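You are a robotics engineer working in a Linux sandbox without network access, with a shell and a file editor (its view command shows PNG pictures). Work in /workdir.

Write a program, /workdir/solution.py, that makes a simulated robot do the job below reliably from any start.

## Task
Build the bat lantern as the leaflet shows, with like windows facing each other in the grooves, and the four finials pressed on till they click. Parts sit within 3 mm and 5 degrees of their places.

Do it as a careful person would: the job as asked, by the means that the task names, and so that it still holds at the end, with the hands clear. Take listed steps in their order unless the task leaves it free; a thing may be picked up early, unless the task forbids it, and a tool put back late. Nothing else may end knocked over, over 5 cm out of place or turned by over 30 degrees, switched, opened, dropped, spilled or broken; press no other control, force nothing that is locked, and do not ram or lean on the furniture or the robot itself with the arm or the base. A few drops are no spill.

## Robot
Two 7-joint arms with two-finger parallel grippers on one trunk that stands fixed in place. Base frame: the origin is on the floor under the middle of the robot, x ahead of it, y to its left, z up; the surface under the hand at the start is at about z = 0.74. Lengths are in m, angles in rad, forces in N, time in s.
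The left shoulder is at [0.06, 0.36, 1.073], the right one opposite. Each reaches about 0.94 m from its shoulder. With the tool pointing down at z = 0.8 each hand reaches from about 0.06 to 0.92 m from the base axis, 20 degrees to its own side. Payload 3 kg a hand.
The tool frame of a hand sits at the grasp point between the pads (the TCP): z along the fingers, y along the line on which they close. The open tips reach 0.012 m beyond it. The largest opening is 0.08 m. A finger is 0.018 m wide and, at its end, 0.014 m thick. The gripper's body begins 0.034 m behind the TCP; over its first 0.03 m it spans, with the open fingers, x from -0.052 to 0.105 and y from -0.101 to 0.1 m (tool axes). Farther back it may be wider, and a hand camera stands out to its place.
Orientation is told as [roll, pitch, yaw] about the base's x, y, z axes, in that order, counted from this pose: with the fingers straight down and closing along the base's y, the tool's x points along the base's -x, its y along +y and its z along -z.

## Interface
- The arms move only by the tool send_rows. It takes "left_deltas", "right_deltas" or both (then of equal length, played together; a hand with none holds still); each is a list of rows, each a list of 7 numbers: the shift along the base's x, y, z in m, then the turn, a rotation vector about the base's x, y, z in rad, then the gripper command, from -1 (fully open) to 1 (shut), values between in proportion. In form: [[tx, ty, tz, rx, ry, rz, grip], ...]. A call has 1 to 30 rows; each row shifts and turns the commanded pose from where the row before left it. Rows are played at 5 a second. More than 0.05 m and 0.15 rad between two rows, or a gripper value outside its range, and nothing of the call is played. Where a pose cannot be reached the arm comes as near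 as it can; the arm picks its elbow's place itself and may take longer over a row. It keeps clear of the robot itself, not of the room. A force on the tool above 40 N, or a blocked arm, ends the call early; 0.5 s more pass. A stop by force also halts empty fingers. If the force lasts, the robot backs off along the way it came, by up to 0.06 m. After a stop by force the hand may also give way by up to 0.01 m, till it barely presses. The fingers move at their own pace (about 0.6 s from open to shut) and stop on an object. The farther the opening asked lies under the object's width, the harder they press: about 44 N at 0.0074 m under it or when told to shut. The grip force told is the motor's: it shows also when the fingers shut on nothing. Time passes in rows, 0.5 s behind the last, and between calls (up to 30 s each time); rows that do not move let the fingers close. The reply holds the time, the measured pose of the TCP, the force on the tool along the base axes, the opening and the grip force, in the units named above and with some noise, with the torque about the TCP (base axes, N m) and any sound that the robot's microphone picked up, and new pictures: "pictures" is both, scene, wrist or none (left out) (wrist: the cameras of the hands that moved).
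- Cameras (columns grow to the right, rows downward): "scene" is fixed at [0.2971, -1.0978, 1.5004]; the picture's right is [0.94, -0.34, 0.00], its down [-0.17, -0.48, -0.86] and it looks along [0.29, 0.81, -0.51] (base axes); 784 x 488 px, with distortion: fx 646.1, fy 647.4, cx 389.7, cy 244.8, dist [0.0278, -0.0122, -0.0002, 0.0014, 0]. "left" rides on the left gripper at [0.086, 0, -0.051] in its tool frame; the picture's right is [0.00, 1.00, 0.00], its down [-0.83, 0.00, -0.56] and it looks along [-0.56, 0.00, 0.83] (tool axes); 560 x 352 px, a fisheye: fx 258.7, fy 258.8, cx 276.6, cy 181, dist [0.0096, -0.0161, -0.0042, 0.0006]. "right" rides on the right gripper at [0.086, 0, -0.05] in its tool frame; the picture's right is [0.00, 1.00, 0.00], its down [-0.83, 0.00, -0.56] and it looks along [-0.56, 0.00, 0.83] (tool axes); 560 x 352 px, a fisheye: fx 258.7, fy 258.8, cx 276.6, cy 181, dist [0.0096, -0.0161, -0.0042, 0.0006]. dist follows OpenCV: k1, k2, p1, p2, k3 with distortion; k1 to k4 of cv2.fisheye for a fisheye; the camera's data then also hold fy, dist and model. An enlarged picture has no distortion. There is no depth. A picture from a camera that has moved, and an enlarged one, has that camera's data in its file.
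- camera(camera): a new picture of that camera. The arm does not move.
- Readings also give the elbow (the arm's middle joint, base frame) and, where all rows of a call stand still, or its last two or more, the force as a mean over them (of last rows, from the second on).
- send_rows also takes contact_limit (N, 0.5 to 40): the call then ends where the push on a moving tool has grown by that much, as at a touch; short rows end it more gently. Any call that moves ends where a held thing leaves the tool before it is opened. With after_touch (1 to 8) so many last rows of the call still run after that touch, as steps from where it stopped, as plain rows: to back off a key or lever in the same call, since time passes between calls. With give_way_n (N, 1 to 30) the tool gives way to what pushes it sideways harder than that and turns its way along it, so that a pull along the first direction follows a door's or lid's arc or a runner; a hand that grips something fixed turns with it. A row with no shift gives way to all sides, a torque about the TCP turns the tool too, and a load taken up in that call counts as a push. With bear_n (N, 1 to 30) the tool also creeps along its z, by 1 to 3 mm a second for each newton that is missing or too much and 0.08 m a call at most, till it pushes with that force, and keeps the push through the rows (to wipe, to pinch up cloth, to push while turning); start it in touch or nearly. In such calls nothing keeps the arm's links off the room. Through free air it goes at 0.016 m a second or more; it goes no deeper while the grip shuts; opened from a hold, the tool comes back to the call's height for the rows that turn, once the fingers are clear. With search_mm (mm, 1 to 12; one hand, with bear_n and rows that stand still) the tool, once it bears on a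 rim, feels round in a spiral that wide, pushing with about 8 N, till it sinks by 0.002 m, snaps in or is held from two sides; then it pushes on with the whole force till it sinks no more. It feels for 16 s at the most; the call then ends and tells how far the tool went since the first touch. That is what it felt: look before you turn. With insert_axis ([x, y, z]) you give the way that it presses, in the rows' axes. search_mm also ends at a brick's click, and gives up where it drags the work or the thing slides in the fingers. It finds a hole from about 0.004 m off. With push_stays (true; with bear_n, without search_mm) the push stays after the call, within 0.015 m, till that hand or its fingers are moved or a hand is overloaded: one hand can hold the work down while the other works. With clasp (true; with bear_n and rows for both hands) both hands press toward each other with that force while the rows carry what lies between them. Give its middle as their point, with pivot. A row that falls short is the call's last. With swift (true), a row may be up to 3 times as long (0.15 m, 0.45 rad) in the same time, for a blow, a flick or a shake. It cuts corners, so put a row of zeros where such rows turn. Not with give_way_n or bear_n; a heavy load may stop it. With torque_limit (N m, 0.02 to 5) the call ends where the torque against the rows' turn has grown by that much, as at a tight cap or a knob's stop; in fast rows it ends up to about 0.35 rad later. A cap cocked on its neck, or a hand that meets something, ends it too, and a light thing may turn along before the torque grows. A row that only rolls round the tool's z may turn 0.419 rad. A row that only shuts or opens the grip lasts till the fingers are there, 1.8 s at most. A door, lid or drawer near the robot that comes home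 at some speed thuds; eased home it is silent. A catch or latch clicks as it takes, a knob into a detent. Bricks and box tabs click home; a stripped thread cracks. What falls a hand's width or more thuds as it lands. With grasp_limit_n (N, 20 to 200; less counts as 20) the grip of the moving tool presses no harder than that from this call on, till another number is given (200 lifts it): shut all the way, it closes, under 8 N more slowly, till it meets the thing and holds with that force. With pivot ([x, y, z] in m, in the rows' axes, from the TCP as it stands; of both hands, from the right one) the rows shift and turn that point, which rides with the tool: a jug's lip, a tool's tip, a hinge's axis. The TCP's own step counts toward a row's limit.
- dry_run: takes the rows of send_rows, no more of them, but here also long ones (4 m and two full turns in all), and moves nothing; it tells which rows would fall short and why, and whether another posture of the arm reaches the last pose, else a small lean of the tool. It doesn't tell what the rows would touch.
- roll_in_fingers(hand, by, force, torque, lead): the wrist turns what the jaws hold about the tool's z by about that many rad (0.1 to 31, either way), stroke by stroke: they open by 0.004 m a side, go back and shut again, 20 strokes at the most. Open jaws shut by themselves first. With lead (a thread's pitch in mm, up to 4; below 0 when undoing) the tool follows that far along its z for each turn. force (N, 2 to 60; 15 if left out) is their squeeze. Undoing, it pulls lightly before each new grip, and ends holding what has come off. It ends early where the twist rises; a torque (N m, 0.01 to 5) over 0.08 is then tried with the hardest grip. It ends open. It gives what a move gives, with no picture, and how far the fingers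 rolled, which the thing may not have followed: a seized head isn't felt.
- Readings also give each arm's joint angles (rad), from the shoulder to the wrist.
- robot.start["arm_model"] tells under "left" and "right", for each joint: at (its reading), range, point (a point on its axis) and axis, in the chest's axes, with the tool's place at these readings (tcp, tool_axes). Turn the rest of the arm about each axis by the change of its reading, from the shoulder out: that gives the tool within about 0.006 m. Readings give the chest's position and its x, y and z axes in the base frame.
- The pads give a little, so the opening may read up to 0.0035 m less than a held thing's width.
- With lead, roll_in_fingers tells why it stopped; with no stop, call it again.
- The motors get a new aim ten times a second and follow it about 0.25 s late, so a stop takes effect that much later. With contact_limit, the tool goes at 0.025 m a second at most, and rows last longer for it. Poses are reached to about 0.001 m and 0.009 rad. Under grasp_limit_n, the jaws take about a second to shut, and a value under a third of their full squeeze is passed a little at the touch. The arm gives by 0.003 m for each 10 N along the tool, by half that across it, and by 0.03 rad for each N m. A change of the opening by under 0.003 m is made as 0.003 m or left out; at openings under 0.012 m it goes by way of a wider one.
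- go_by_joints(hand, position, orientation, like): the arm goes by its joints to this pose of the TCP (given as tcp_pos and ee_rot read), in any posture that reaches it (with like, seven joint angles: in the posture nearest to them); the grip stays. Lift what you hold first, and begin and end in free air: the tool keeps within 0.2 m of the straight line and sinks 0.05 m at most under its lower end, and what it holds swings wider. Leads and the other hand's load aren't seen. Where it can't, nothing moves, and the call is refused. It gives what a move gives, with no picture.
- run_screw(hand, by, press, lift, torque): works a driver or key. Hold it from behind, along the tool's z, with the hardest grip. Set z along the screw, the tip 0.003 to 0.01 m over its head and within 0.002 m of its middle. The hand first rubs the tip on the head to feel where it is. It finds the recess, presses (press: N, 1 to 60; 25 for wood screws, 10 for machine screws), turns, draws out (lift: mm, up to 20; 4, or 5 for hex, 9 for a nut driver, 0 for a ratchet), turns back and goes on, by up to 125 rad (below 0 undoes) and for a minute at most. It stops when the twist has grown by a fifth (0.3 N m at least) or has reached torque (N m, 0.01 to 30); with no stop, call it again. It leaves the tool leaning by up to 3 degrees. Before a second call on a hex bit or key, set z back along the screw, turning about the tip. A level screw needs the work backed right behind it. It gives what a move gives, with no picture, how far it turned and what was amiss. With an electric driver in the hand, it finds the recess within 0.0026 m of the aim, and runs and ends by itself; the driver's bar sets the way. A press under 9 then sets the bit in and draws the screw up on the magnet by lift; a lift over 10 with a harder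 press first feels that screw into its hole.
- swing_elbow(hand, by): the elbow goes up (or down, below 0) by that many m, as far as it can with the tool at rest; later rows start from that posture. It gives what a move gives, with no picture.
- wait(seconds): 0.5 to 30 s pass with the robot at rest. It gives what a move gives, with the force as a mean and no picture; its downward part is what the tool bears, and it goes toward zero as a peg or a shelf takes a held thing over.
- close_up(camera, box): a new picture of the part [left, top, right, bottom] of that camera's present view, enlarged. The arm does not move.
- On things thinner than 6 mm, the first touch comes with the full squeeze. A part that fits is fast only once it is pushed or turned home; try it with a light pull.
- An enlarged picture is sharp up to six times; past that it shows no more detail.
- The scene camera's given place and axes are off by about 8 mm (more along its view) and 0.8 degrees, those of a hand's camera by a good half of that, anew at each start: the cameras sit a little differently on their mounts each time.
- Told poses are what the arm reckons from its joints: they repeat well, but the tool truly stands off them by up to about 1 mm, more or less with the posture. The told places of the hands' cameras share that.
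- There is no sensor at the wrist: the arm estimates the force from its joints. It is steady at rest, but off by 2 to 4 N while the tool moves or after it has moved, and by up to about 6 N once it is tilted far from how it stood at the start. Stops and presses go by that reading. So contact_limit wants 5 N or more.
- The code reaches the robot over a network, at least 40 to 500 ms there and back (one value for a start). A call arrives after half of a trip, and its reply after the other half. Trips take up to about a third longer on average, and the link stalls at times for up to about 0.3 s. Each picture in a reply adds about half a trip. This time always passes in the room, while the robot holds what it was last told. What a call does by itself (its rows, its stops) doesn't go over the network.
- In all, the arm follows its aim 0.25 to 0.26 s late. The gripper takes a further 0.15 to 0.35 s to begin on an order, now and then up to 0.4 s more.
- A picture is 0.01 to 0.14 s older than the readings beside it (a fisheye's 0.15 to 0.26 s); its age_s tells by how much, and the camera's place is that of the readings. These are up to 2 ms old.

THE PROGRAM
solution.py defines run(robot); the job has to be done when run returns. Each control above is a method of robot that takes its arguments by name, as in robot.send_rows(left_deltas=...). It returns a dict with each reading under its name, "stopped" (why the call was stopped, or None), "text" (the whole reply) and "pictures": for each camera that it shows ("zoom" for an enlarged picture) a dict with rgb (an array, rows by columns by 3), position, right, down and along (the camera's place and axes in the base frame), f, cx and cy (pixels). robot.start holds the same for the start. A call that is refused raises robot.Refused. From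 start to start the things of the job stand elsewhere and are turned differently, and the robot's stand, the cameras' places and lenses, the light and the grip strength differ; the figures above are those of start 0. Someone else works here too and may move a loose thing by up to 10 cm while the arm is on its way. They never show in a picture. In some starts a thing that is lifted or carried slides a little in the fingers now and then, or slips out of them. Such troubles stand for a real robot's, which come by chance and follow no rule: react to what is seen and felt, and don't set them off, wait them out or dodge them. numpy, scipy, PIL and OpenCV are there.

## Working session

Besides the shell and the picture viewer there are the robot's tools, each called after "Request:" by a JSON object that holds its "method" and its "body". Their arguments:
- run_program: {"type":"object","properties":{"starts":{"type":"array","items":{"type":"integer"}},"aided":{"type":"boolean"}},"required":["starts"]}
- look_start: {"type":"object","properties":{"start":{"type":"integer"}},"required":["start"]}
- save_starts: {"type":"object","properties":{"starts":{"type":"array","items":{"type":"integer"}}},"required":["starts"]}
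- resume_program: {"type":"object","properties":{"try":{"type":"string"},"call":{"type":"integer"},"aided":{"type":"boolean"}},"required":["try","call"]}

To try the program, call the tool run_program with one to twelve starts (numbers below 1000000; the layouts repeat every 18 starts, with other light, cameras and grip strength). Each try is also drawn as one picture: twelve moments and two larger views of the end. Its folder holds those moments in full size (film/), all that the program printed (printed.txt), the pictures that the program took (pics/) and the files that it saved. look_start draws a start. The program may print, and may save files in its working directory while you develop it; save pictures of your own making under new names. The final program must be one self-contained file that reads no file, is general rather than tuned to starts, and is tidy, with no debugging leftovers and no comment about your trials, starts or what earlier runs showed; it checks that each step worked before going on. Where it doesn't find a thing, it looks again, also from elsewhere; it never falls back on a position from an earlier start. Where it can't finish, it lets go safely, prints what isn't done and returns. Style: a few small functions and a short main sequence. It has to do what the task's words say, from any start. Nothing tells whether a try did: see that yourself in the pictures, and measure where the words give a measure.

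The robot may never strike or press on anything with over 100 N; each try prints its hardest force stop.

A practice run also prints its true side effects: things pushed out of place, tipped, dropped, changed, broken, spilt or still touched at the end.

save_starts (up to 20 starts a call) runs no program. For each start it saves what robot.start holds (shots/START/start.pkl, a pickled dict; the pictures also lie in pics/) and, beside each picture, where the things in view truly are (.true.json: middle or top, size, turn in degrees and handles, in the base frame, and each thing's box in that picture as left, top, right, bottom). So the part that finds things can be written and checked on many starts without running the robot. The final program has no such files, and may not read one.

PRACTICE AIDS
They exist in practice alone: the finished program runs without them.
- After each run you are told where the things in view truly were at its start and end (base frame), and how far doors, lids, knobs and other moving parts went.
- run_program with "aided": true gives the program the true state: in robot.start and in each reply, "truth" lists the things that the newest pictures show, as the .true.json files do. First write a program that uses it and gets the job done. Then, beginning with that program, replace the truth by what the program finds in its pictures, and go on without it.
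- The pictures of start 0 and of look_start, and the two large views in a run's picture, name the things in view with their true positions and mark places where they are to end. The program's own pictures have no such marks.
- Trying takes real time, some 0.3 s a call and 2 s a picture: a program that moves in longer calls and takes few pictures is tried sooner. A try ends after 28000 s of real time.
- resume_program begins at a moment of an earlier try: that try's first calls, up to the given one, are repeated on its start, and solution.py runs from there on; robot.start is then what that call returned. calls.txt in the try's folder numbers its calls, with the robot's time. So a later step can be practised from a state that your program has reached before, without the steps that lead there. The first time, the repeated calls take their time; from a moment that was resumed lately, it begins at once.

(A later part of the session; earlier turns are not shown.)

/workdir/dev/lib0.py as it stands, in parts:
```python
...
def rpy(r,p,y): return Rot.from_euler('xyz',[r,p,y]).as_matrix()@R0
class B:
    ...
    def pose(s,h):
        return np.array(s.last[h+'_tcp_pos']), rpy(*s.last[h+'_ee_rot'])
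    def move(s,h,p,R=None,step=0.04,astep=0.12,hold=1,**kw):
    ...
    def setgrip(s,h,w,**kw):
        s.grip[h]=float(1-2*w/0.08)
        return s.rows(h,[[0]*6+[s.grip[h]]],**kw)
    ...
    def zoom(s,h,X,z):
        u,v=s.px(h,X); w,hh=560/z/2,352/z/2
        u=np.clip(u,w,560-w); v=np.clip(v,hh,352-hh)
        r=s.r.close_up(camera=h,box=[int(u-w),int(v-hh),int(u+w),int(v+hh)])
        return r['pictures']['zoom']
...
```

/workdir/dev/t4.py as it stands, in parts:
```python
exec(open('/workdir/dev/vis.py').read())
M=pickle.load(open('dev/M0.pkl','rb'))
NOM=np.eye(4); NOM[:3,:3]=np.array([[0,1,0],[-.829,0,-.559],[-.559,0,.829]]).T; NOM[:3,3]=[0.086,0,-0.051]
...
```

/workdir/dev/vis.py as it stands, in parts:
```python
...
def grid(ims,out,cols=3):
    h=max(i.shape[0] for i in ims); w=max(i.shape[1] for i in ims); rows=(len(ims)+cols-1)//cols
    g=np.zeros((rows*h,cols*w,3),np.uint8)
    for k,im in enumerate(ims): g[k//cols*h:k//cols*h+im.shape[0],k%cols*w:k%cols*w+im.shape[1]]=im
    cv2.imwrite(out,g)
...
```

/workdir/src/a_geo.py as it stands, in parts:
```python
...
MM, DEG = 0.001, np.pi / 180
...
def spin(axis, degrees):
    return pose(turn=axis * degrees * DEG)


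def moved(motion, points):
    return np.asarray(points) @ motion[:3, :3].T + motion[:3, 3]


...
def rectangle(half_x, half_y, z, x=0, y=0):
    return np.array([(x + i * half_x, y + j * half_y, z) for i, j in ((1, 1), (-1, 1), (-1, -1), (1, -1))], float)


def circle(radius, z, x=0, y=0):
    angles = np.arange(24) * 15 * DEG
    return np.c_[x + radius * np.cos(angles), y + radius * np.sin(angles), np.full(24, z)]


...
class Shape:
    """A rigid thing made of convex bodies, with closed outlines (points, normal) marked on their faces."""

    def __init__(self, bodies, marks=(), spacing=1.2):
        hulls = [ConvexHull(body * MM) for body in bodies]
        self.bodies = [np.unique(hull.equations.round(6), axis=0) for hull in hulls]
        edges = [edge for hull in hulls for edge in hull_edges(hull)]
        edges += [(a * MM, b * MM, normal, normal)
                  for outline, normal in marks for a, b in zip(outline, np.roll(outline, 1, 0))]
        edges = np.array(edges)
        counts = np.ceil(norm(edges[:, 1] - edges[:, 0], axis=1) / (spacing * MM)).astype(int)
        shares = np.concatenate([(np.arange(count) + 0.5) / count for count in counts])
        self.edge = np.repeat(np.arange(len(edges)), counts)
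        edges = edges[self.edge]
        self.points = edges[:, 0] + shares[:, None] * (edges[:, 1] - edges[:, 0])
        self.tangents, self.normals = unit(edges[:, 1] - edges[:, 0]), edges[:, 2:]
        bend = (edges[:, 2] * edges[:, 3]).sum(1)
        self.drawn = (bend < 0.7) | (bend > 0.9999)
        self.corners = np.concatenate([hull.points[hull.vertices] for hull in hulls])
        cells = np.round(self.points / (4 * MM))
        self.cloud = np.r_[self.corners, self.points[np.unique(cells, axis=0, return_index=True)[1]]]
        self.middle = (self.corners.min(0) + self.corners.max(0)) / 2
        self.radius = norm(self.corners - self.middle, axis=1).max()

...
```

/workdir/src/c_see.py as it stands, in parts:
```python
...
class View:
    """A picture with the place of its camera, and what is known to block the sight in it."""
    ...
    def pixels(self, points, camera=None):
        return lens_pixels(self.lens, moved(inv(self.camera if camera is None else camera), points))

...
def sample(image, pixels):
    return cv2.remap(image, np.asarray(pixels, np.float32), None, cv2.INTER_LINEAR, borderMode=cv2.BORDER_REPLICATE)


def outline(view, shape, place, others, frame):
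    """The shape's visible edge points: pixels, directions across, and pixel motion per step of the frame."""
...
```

View /workdir/pics/m.png

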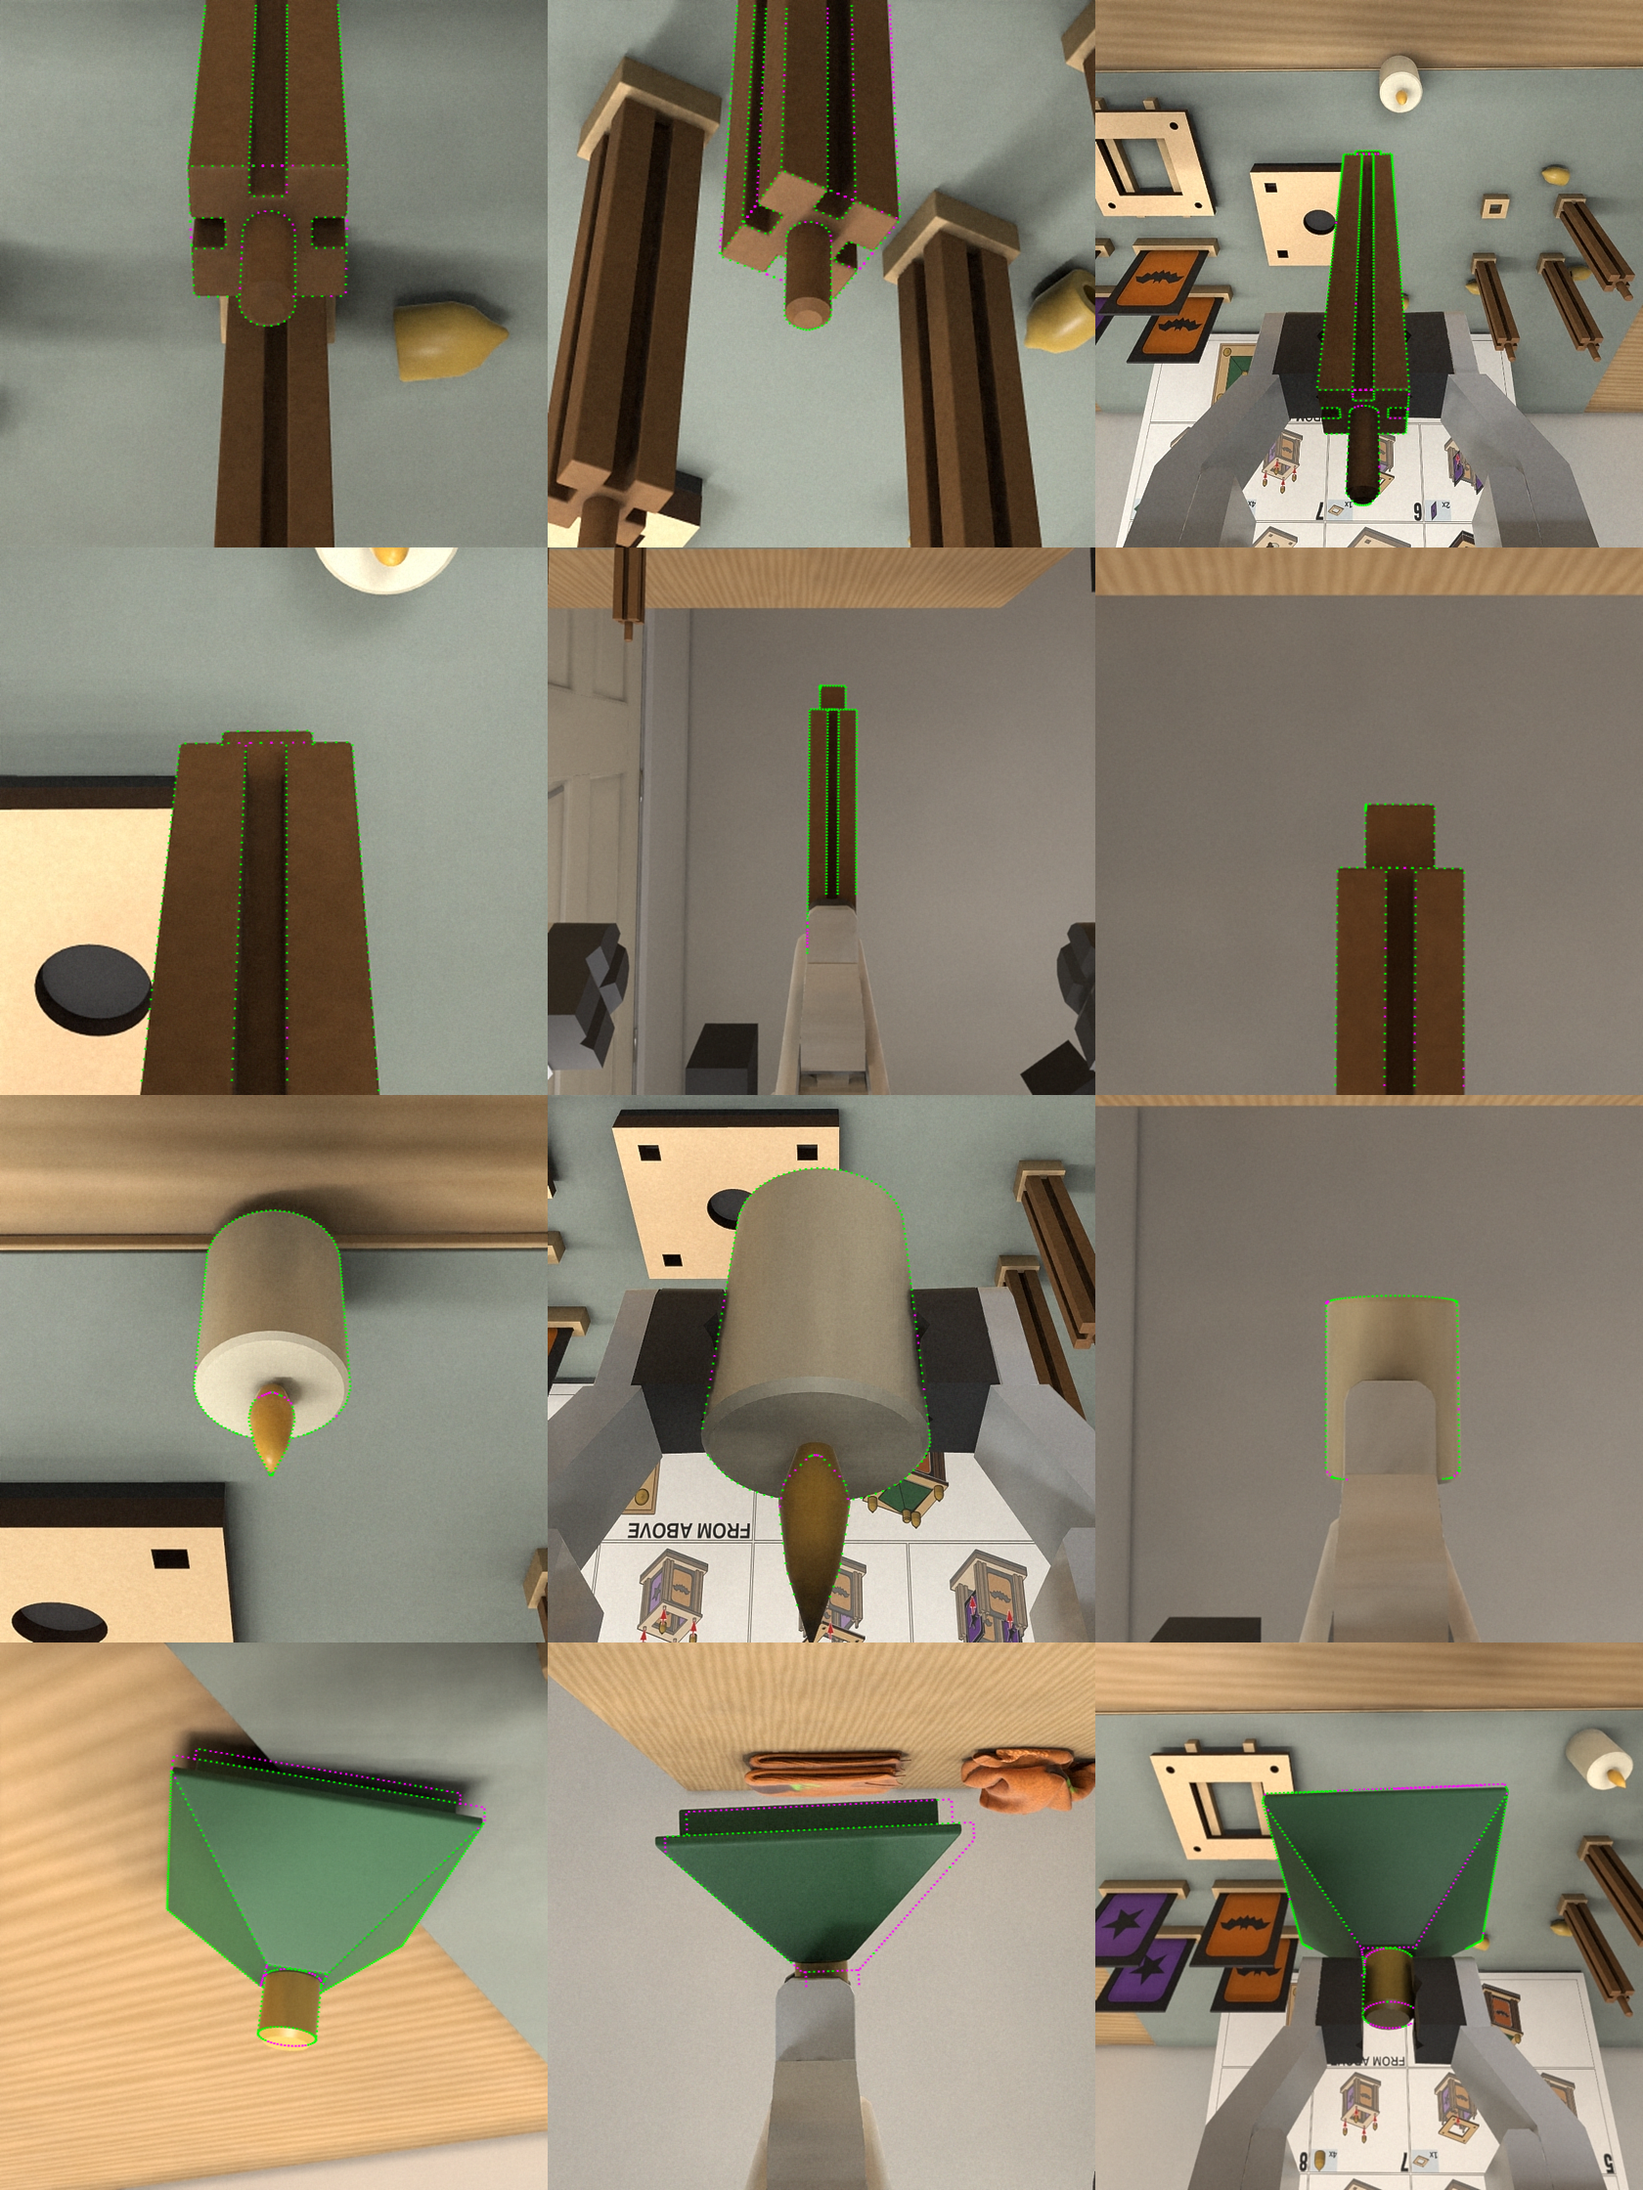

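View /workdir/pics/m2.png

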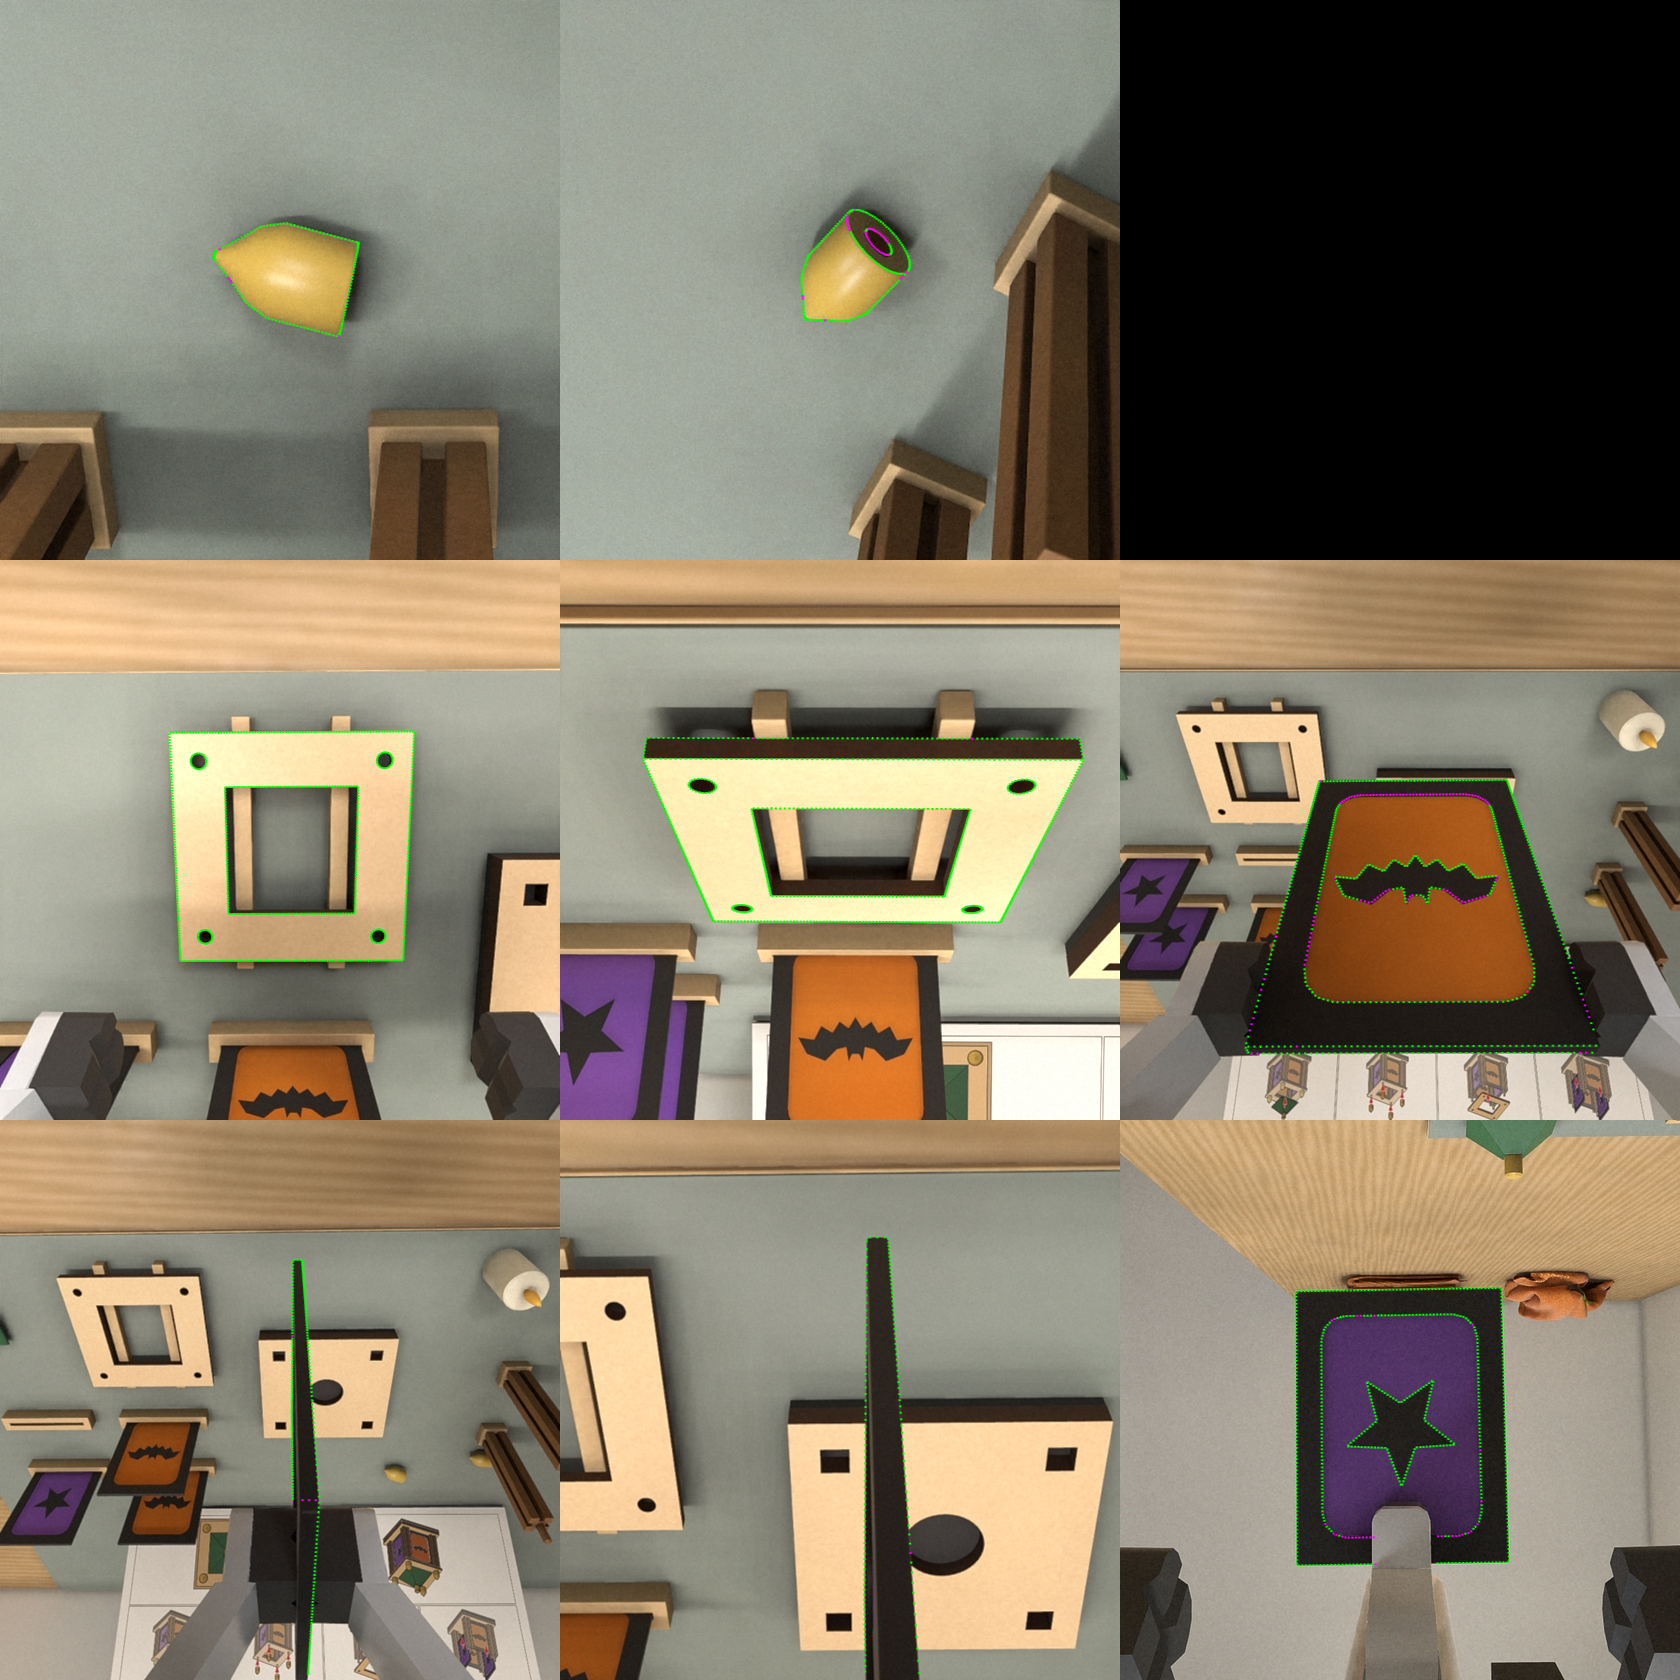

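```bash
cd /workdir; cat > dev/e8.py <<'E'
import builtins
def print(*a): pass
def run(robot):
    b=B(robot); rad=np.radians
    log=[]
    def keep(h,tag,p):
        log.append(dict(hand=h,tag=tag,pic=p,tcp=b.last[h+'_tcp_pos'],rot=b.last[h+'_ee_rot'],q=b.last[h+'_joint angles'],opening=b.last[h+'_opening']))
    truth=robot.start['truth']
    base=np.array([t for t in truth if t['name']=='lantern base'][0]['centre'])+[0,0,0.008]
    b.move('right',[0.4,-0.4,1.03],rpy(0,0,0)); b.move('left',[0.4,0.4,1.03],rpy(0,0,0))
    keep('left','scene',robot.camera(camera='scene')['pictures']['scene'])
    for h,s in [('left',1),('right',-1)]:
        b.move(h,[0.42,0.3*s,0.86],rpy(0,0,0))
        p,R=b.pose(h)
        for side in (1,-1): keep(h,'open',b.zoom(h,p+R@[0,0.047*side,0.003],5))
        b.setgrip(h,0); keep(h,'shut',b.zoom(h,p+R@[0,0,0.003],5))
        b.move(h,[0.42,0.3*s,1.06],rpy(0,0,0))
        for y,yaw in ((0.22,-10),(0.0,0)):
            b.move(h,[base[0]-0.03,base[1]+y*s,1.08],rpy(0,rad(-25),rad(yaw*s)),hold=2); keep(h,'far',robot.camera(camera=h)['pictures'][h])
        b.move(h,[0.4,0.4*s,1.03],rpy(0,0,0))
    pickle.dump(dict(log=log,truth=truth,model=robot.start['arm_model']),open('data.pkl','wb'))
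E
cat dev/lib0.py dev/e8.py > solution.py
```

```text
(no output)
```

Request:
{"method": "run_program", "body": {"starts": [0,1,5,6], "aided": true}}

```text
start 0: the program ran to its end; ended at 42 s after 25 calls; force stops 0; side effects: none; picture: runs/010_start0/film.png
truly, at the start (base frame, m): lantern base middle [0.66, -0.03, 0.754], turned -90.0 degrees; pillar candle middle [0.524, 0.041, 0.775], turned -52.0 degrees; grooved post middle [0.65, 0.205, 0.804], turned -90.0 degrees; bat window middle [0.7, -0.18, 0.791], turned -90.0 degrees; grooved post middle [0.65, 0.135, 0.804], turned -90.0 degrees; bat window middle [0.77, -0.18, 0.791], turned -90.0 degrees; grooved post middle [0.725, 0.205, 0.804], turned -90.0 degrees; star window middle [0.7, -0.29, 0.791], turned -90.0 degrees; grooved post middle [0.725, 0.135, 0.804], turned -90.0 degrees; star window middle [0.77, -0.29, 0.791], turned -90.0 degrees; top frame middle [0.6, -0.18, 0.758], turned -90.0 degrees; lantern roof middle [0.735, -0.401, 0.77], turned -38.0 degrees; finial middle [0.736, 0.24, 0.753], turned 7.0 degrees; finial middle [0.78, 0.047, 0.753], turned -26.0 degrees; finial middle [0.758, 0.131, 0.753], turned -10.0 degrees; finial middle [0.614, 0.181, 0.753], turned -15.0 degrees
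truly, at the end (base frame, m): lantern base middle [0.66, -0.03, 0.754], turned -90.0 degrees; pillar candle middle [0.524, 0.041, 0.775], turned -52.0 degrees; grooved post middle [0.65, 0.205, 0.804], turned -90.0 degrees; bat window middle [0.7, -0.18, 0.791], turned -90.0 degrees; grooved post middle [0.65, 0.135, 0.804], turned -90.0 degrees; bat window middle [0.77, -0.18, 0.791], turned -90.0 degrees; grooved post middle [0.725, 0.205, 0.804], turned -90.0 degrees; star window middle [0.7, -0.29, 0.791], turned -90.0 degrees; grooved post middle [0.725, 0.135, 0.804], turned -90.0 degrees; star window middle [0.77, -0.29, 0.791], turned -90.0 degrees; top frame middle [0.6, -0.18, 0.758], turned -90.0 degrees; lantern roof middle [0.735, -0.401, 0.77], turned -38.0 degrees; finial middle [0.736, 0.24, 0.753], turned 7.0 degrees; finial middle [0.78, 0.047, 0.753], turned -26.0 degrees; finial middle [0.758, 0.131, 0.753], turned -10.0 degrees; finial middle [0.614, 0.181, 0.753], turned -15.0 degrees

start 1: the program ran to its end; ended at 41 s after 25 calls; force stops 0; side effects: none; picture: runs/010_start1/film.png
truly, at the start (base frame, m): lantern base middle [0.66, -0.08, 0.754], turned -90.0 degrees; pillar candle middle [0.683, 0.043, 0.775], turned 108.0 degrees; grooved post middle [0.65, 0.155, 0.804], turned -90.0 degrees; bat window middle [0.699, -0.23, 0.791], turned -90.0 degrees; grooved post middle [0.65, 0.085, 0.804], turned -90.0 degrees; bat window middle [0.769, -0.23, 0.791], turned -90.0 degrees; grooved post middle [0.725, 0.155, 0.804], turned -90.0 degrees; star window middle [0.699, -0.34, 0.791], turned -90.0 degrees; grooved post middle [0.725, 0.085, 0.804], turned -90.0 degrees; star window middle [0.769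, -0.34, 0.791], turned -90.0 degrees; top frame middle [0.6, -0.23, 0.758], turned -90.0 degrees; lantern roof middle [0.526, -0.382, 0.771], turned -5.0 degrees; finial middle [0.705, 0.24, 0.753], turned 38.0 degrees; finial middle [0.648, 0.221, 0.753], turned -49.0 degrees; finial middle [0.505, -0.094, 0.747], turned 125.0 degrees; finial middle [0.776, -0.122, 0.753], turned -59.0 degrees
truly, at the end (base frame, m): lantern base middle [0.66, -0.08, 0.754], turned -90.0 degrees; pillar candle middle [0.683, 0.043, 0.775], turned 108.0 degrees; grooved post middle [0.65, 0.155, 0.804], turned -90.0 degrees; bat window middle [0.699, -0.23, 0.791], turned -90.0 degrees; grooved post middle [0.65, 0.085, 0.804], turned -90.0 degrees; bat window middle [0.769, -0.23, 0.791], turned -90.0 degrees; grooved post middle [0.725, 0.155, 0.804], turned -90.0 degrees; star window middle [0.699, -0.34, 0.791], turned -90.0 degrees; grooved post middle [0.725, 0.085, 0.804], turned -90.0 degrees; star window middle [0.769, -0.34, 0.791], turned -90.0 degrees; top frame middle [0.6, -0.23, 0.758], turned -90.0 degrees; lantern roof middle [0.526, -0.382, 0.771], turned -5.0 degrees; finial middle [0.705, 0.24, 0.753], turned 38.0 degrees; finial middle [0.648, 0.221, 0.753], turned -49.0 degrees; finial middle [0.505, -0.094, 0.747], turned 125.0 degrees; finial middle [0.776, -0.122, 0.753], turned -59.0 degrees

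start 5: the program ran to its end; ended at 38 s after 25 calls; force stops 0; side effects: none; picture: runs/010_start5/film.png
truly, at the start (base frame, m): lantern base middle [0.696, 0.019, 0.754], turned -90.0 degrees; pillar candle middle [0.603, 0.396, 0.772], turned 5.0 degrees; grooved post middle [0.686, 0.254, 0.804], turned -90.0 degrees; bat window middle [0.736, -0.131, 0.791], turned -90.0 degrees; grooved post middle [0.686, 0.184, 0.804], turned -90.0 degrees; bat window middle [0.807, -0.131, 0.791], turned -90.0 degrees; grooved post middle [0.761, 0.254, 0.804], turned -90.0 degrees; star window middle [0.736, -0.241, 0.791], turned -90.0 degrees; grooved post middle [0.761, 0.184, 0.804], turned -90.0 degrees; star window middle [0.807, -0.241, 0.791], turned -90.0 degrees; top frame middle [0.637, -0.132, 0.758], turned -90.0 degrees; lantern roof middle [0.64, -0.333, 0.771], turned -54.0 degrees; finial middle [0.797, 0.171, 0.753], turned -49.0 degrees; finial middle [0.603, 0.27, 0.753], turned 61.0 degrees; finial middle [0.792, 0.26, 0.753], turned -59.0 degrees; finial middle [0.669, 0.358, 0.753], turned -7.0 degrees
truly, at the end (base frame, m): lantern base middle [0.696, 0.019, 0.754], turned -90.0 degrees; pillar candle middle [0.603, 0.396, 0.772], turned 5.0 degrees; grooved post middle [0.686, 0.254, 0.804], turned -90.0 degrees; bat window middle [0.736, -0.131, 0.791], turned -90.0 degrees; grooved post middle [0.686, 0.184, 0.804], turned -90.0 degrees; bat window middle [0.807, -0.131, 0.791], turned -90.0 degrees; grooved post middle [0.761, 0.254, 0.804], turned -90.0 degrees; star window middle [0.736, -0.241, 0.791], turned -90.0 degrees; grooved post middle [0.761, 0.184, 0.804], turned -90.0 degrees; star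 window middle [0.807, -0.241, 0.791], turned -90.0 degrees; top frame middle [0.637, -0.132, 0.758], turned -90.0 degrees; lantern roof middle [0.64, -0.333, 0.771], turned -54.0 degrees; finial middle [0.797, 0.171, 0.753], turned -49.0 degrees; finial middle [0.603, 0.27, 0.753], turned 61.0 degrees; finial middle [0.792, 0.26, 0.753], turned -59.0 degrees; finial middle [0.669, 0.358, 0.753], turned -7.0 degrees

start 6: the program ran to its end; ended at 31 s after 25 calls; force stops 0; side effects: none; picture: runs/010_start6/film.png
truly, at the start (base frame, m): lantern base middle [0.626, 0.048, 0.754], turned -93.0 degrees; pillar candle middle [0.682, 0.339, 0.775], turned -109.0 degrees; grooved post middle [0.626, 0.283, 0.804], turned -93.0 degrees; bat window middle [0.658, -0.103, 0.791], turned -93.0 degrees; grooved post middle [0.623, 0.213, 0.804], turned -93.0 degrees; bat window middle [0.728, -0.107, 0.791], turned -93.0 degrees; grooved post middle [0.701, 0.28, 0.804], turned -93.0 degrees; star window middle [0.653, -0.213, 0.791], turned -93.0 degrees; grooved post middle [0.698, 0.21, 0.804], turned -93.0 degrees; star window middle [0.724, -0.216, 0.791], turned -93.0 degrees; top frame middle [0.559, -0.099, 0.758], turned -93.0 degrees; lantern roof middle [0.513, -0.221, 0.771], turned -110.0 degrees; finial middle [0.547, 0.038, 0.753], turned 48.0 degrees; finial middle [0.748, 0.276, 0.753], turned -108.0 degrees; finial middle [0.512, 0.041, 0.753], turned -44.0 degrees; finial middle [0.593, 0.358, 0.753], turned 4.0 degrees
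truly, at the end (base frame, m): lantern base middle [0.626, 0.048, 0.754], turned -93.0 degrees; pillar candle middle [0.682, 0.339, 0.775], turned -109.0 degrees; grooved post middle [0.626, 0.283, 0.804], turned -93.0 degrees; bat window middle [0.658, -0.103, 0.791], turned -93.0 degrees; grooved post middle [0.623, 0.213, 0.804], turned -93.0 degrees; bat window middle [0.728, -0.107, 0.791], turned -93.0 degrees; grooved post middle [0.701, 0.28, 0.804], turned -93.0 degrees; star window middle [0.653, -0.213, 0.791], turned -93.0 degrees; grooved post middle [0.698, 0.21, 0.804], turned -93.0 degrees; star window middle [0.724, -0.216, 0.791], turned -93.0 degrees; top frame middle [0.559, -0.099, 0.758], turned -93.0 degrees; lantern roof middle [0.513, -0.221, 0.771], turned -110.0 degrees; finial middle [0.547, 0.038, 0.753], turned 48.0 degrees; finial middle [0.748, 0.276, 0.753], turned -108.0 degrees; finial middle [0.512, 0.041, 0.753], turned -44.0 degrees; finial middle [0.593, 0.358, 0.753], turned 4.0 degrees
```

```bash
cd /workdir; python3 - <<'E'
import pickle,cv2,numpy as np
d=pickle.load(open('runs/010_start0/data.pkl','rb'))
print([(e['hand'],e['tag'],e['opening']) for e in d['log']])
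a=[e['pic']['rgb'][:,:,::-1] for e in d['log'] if e['tag'] in('open','shut')][:3]
f=[e['pic']['rgb'][:,:,::-1] for e in d['log'] if e['tag']=='far']
top=np.hstack([np.clip(255*(x/255.)**0.7,0,255).astype(np.uint8) for x in a]); bot=np.hstack([f[0],f[1],f[2]])
cv2.imwrite('pics/m.png',np.vstack([top,bot]))
E
```

```text
[('left', 'scene', 0.0799), ('left', 'open', 0.0799), ('left', 'open', 0.0799), ('left', 'shut', 0.0), ('left', 'far', 0.0), ('left', 'far', 0.0), ('right', 'open', 0.0799), ('right', 'open', 0.0799), ('right', 'shut', 0.0), ('right', 'far', 0.0), ('right', 'far', 0.0)]
```

View /workdir/pics/m.png

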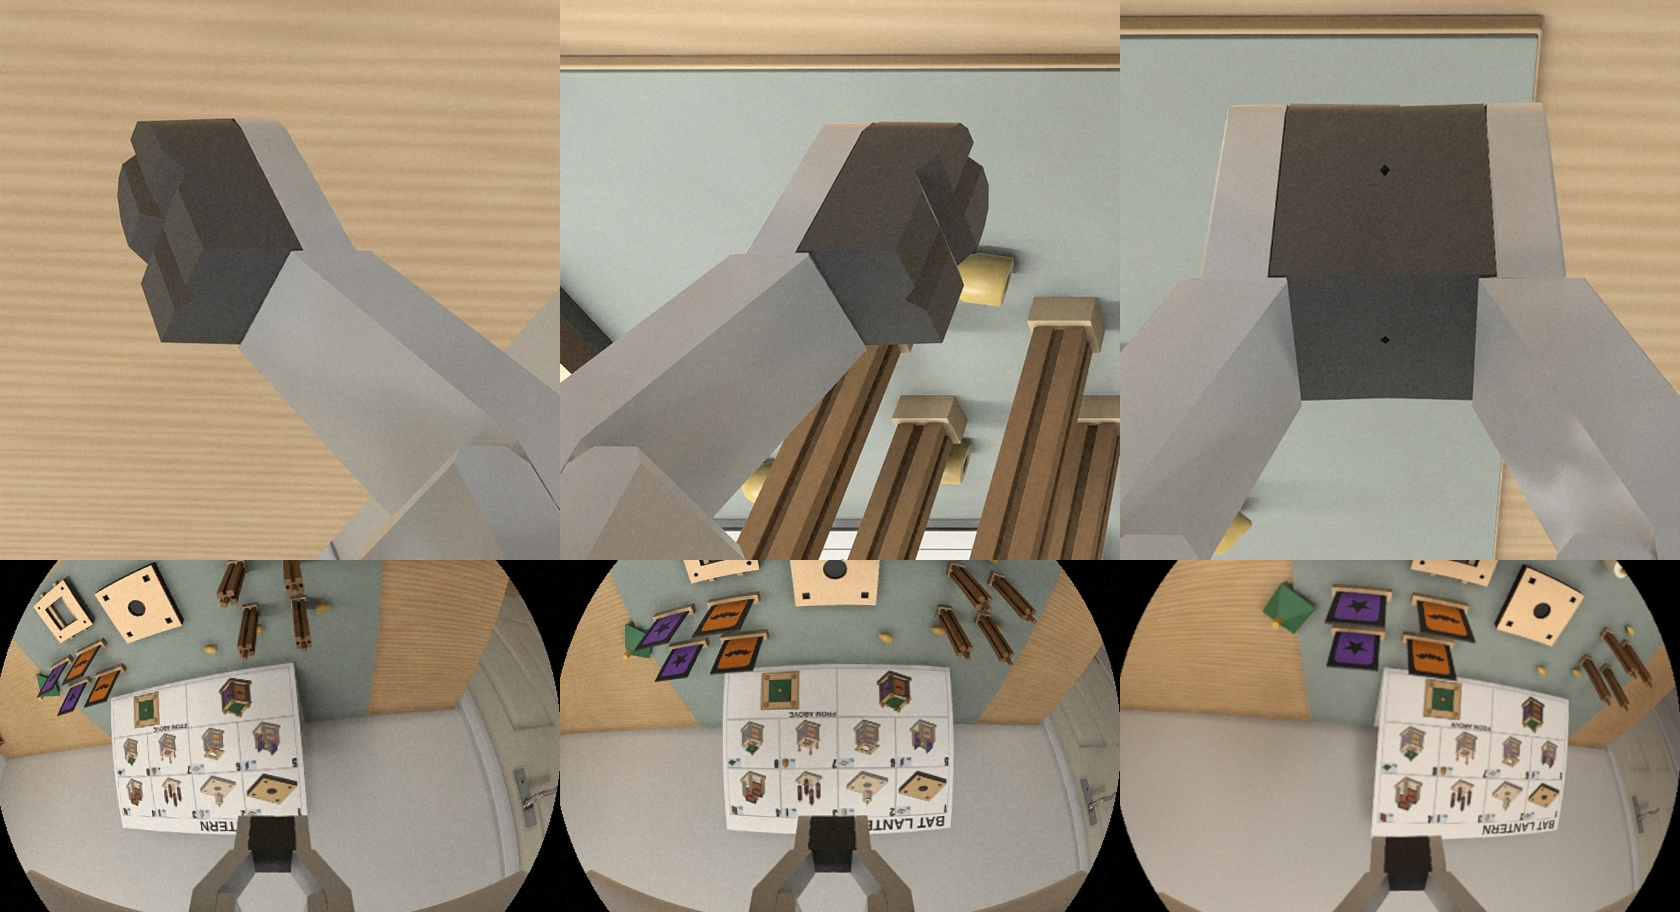

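```bash
cd /workdir; python3 - <<'E'
s=open('src/a_geo.py').read()
s=s.replace("for i, j in ((1, 1), (-1, 1), (-1, -1), (1, -1))], float)","for i, j in zip((1, -1, -1, 1, 1), (1, 1, -1, -1, 1))])")
s=s.replace("np.arange(24) * 15 * DEG","np.arange(0, 361, 15) * DEG").replace("np.full(24, z)","np.full(25, z)")
s=s.replace("zip(outline, np.roll(outline, 1, 0))]","zip(outline, outline[1:])]")
s=s.replace("with closed outlines (points, normal)","with lines (points, normal)")
s=s.replace("        counts = np.ceil(","        self.corners = np.unique(edges[:, :2].reshape(-1, 3).round(6), axis=0)\n        counts = np.ceil(")
s=s.replace("        self.corners = np.concatenate([hull.points[hull.vertices] for hull in hulls])\n","")
s=s.replace("""        self.edge = np.repeat(np.arange(len(edges)), counts)
        edges = edges[self.edge]
""","""        edges = np.repeat(edges, counts, axis=0)
""")
open('src/a_geo.py','w').write(s)
E
cat > dev/t5.py <<'E'
exec(open('/workdir/dev/vis.py').read().replace("[a-c]_","[ac]_"))
M=pickle.load(open('dev/M0.pkl','rb'))
d=pickle.load(open('runs/010_start0/data.pkl','rb'))
def toolof(e): return pose(e['tcp'],Rotation.from_euler('xyz',e['rot']).as_rotvec())@spin(Y,180)
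L=[e for e in d['log'] if e['tag'] in('open','shut')][:3]
vs=[View(e['pic'],M['left']) for e in L]; T=[toolof(e) for e in L]
obs={'B':[(234,119),(314,123),(167,105),(366,105)],'C':[(302,250),(237,251),(148,277),(376,276)],'C2':[(290,251),(248,252),(167,277),(358,277)],'D':[(240,345),(304,346),(181,400),(352,399)]}
for k,o in obs.items():
    def res(x):
        p=lambda s,w: np.array([x[0],s*(w+x[1])+x[3],x[2]])*MM
        return np.r_[vs[0].pixels(moved(T[0],p(1,39.95)))-o[0],vs[1].pixels(moved(T[1],p(-1,39.95)))-o[1],vs[2].pixels(moved(T[2],p(-1,0)))-o[2],vs[2].pixels(moved(T[2],p(1,0)))-o[3]]
    r=least_squares(res,[5,7,0,0]); print(k,np.round(r.x,2),np.round(r.fun,1))
F=[e for e in d['log'] if e['tag']=='far']; fv=[View(e['pic'],M[e['hand']]) for e in F]
base=np.array([0.66,-0.03,0.746])
for k,o in {'bl':[(0,293,103),(1,390,108),(2,449,139)],'br':[(0,112,137),(1,164,110),(2,262,110)],'tr':[(0,123,268),(1,167,268),(2,253,276)],'tl':[(1,390,269),(2,435,278)]}.items():
    r=least_squares(lambda x: np.concatenate([fv[i].pixels(x)-(u,v) for i,u,v in o]),[0.85,0,0.8]); print(k,np.round((r.x-base)*1000,1),np.round(r.fun,1))
# top-down rectification at the mat's height
d7=pickle.load(open('runs/007_start0/data.pkl','rb'))
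vs=[View(e['pic'],M[e['hand']]) for e in d7['log'] if e['tag']=='over'][1::2]+[fv[0],fv[2]]
xs,ys=np.meshgrid(np.arange(420,-200,-1.),np.arange(480,-440,-1.),indexing='ij')
ims=[]
for v in vs:
    P=np.stack([xs,ys,0*xs],-1)*MM+base
    im=(sample(v.light,v.pixels(P))**(1/2.2)*255).clip(0,255).astype(np.uint8)[:,:,::-1].copy()
    for t in range(-400,481,100): cv2.putText(im,str(t),(480-t,12),0,0.4,(0,255,255)); cv2.line(im,(480-t,0),(480-t,20),(0,255,255))
    for t in range(-100,421,100): cv2.putText(im,str(t),(22,420-t),0,0.4,(0,255,255)); cv2.line(im,(0,420-t),(20,420-t),(0,255,255))
    ims.append(im)
grid(ims,'pics/m.png',2)
E
python3 dev/t5.py
```

```text
B [10.61  8.16  9.74 -0.49] [-2.1 -0.5 -2.1 -3.5  1.6  1.6  1.6  1.4]
C [11.55  8.02 -5.82 -0.67] [-1.2 -1.5 -1.2 -2.5  0.9  1.1  0.9  1.9]
C2 [11.94  6.68 -6.12 -0.65] [-0.7 -1.9 -0.6 -2.9  0.5  1.9  0.5  1.8]
D [-4.72  6.68 -6.26 -0.53] [-0.8 -2.  -0.8 -3.7  0.6  1.7  0.6  2.7]
bl [178.5 210.2   6.5] [ 0.1 -0.2 -0.2 -0.   0.1  0.2]
br [ 190.2 -213.8   -1.2] [-0.2  1.4  0.8  1.2 -0.  -2.2]
tr [ 332.2 -207.3  262.7] [-0.4 -1.2  0.7  0.9 -0.3  0.1]
tl [353.7 221.8 270.1] [ 0.4  3.9 -0.6 -4.8]
```

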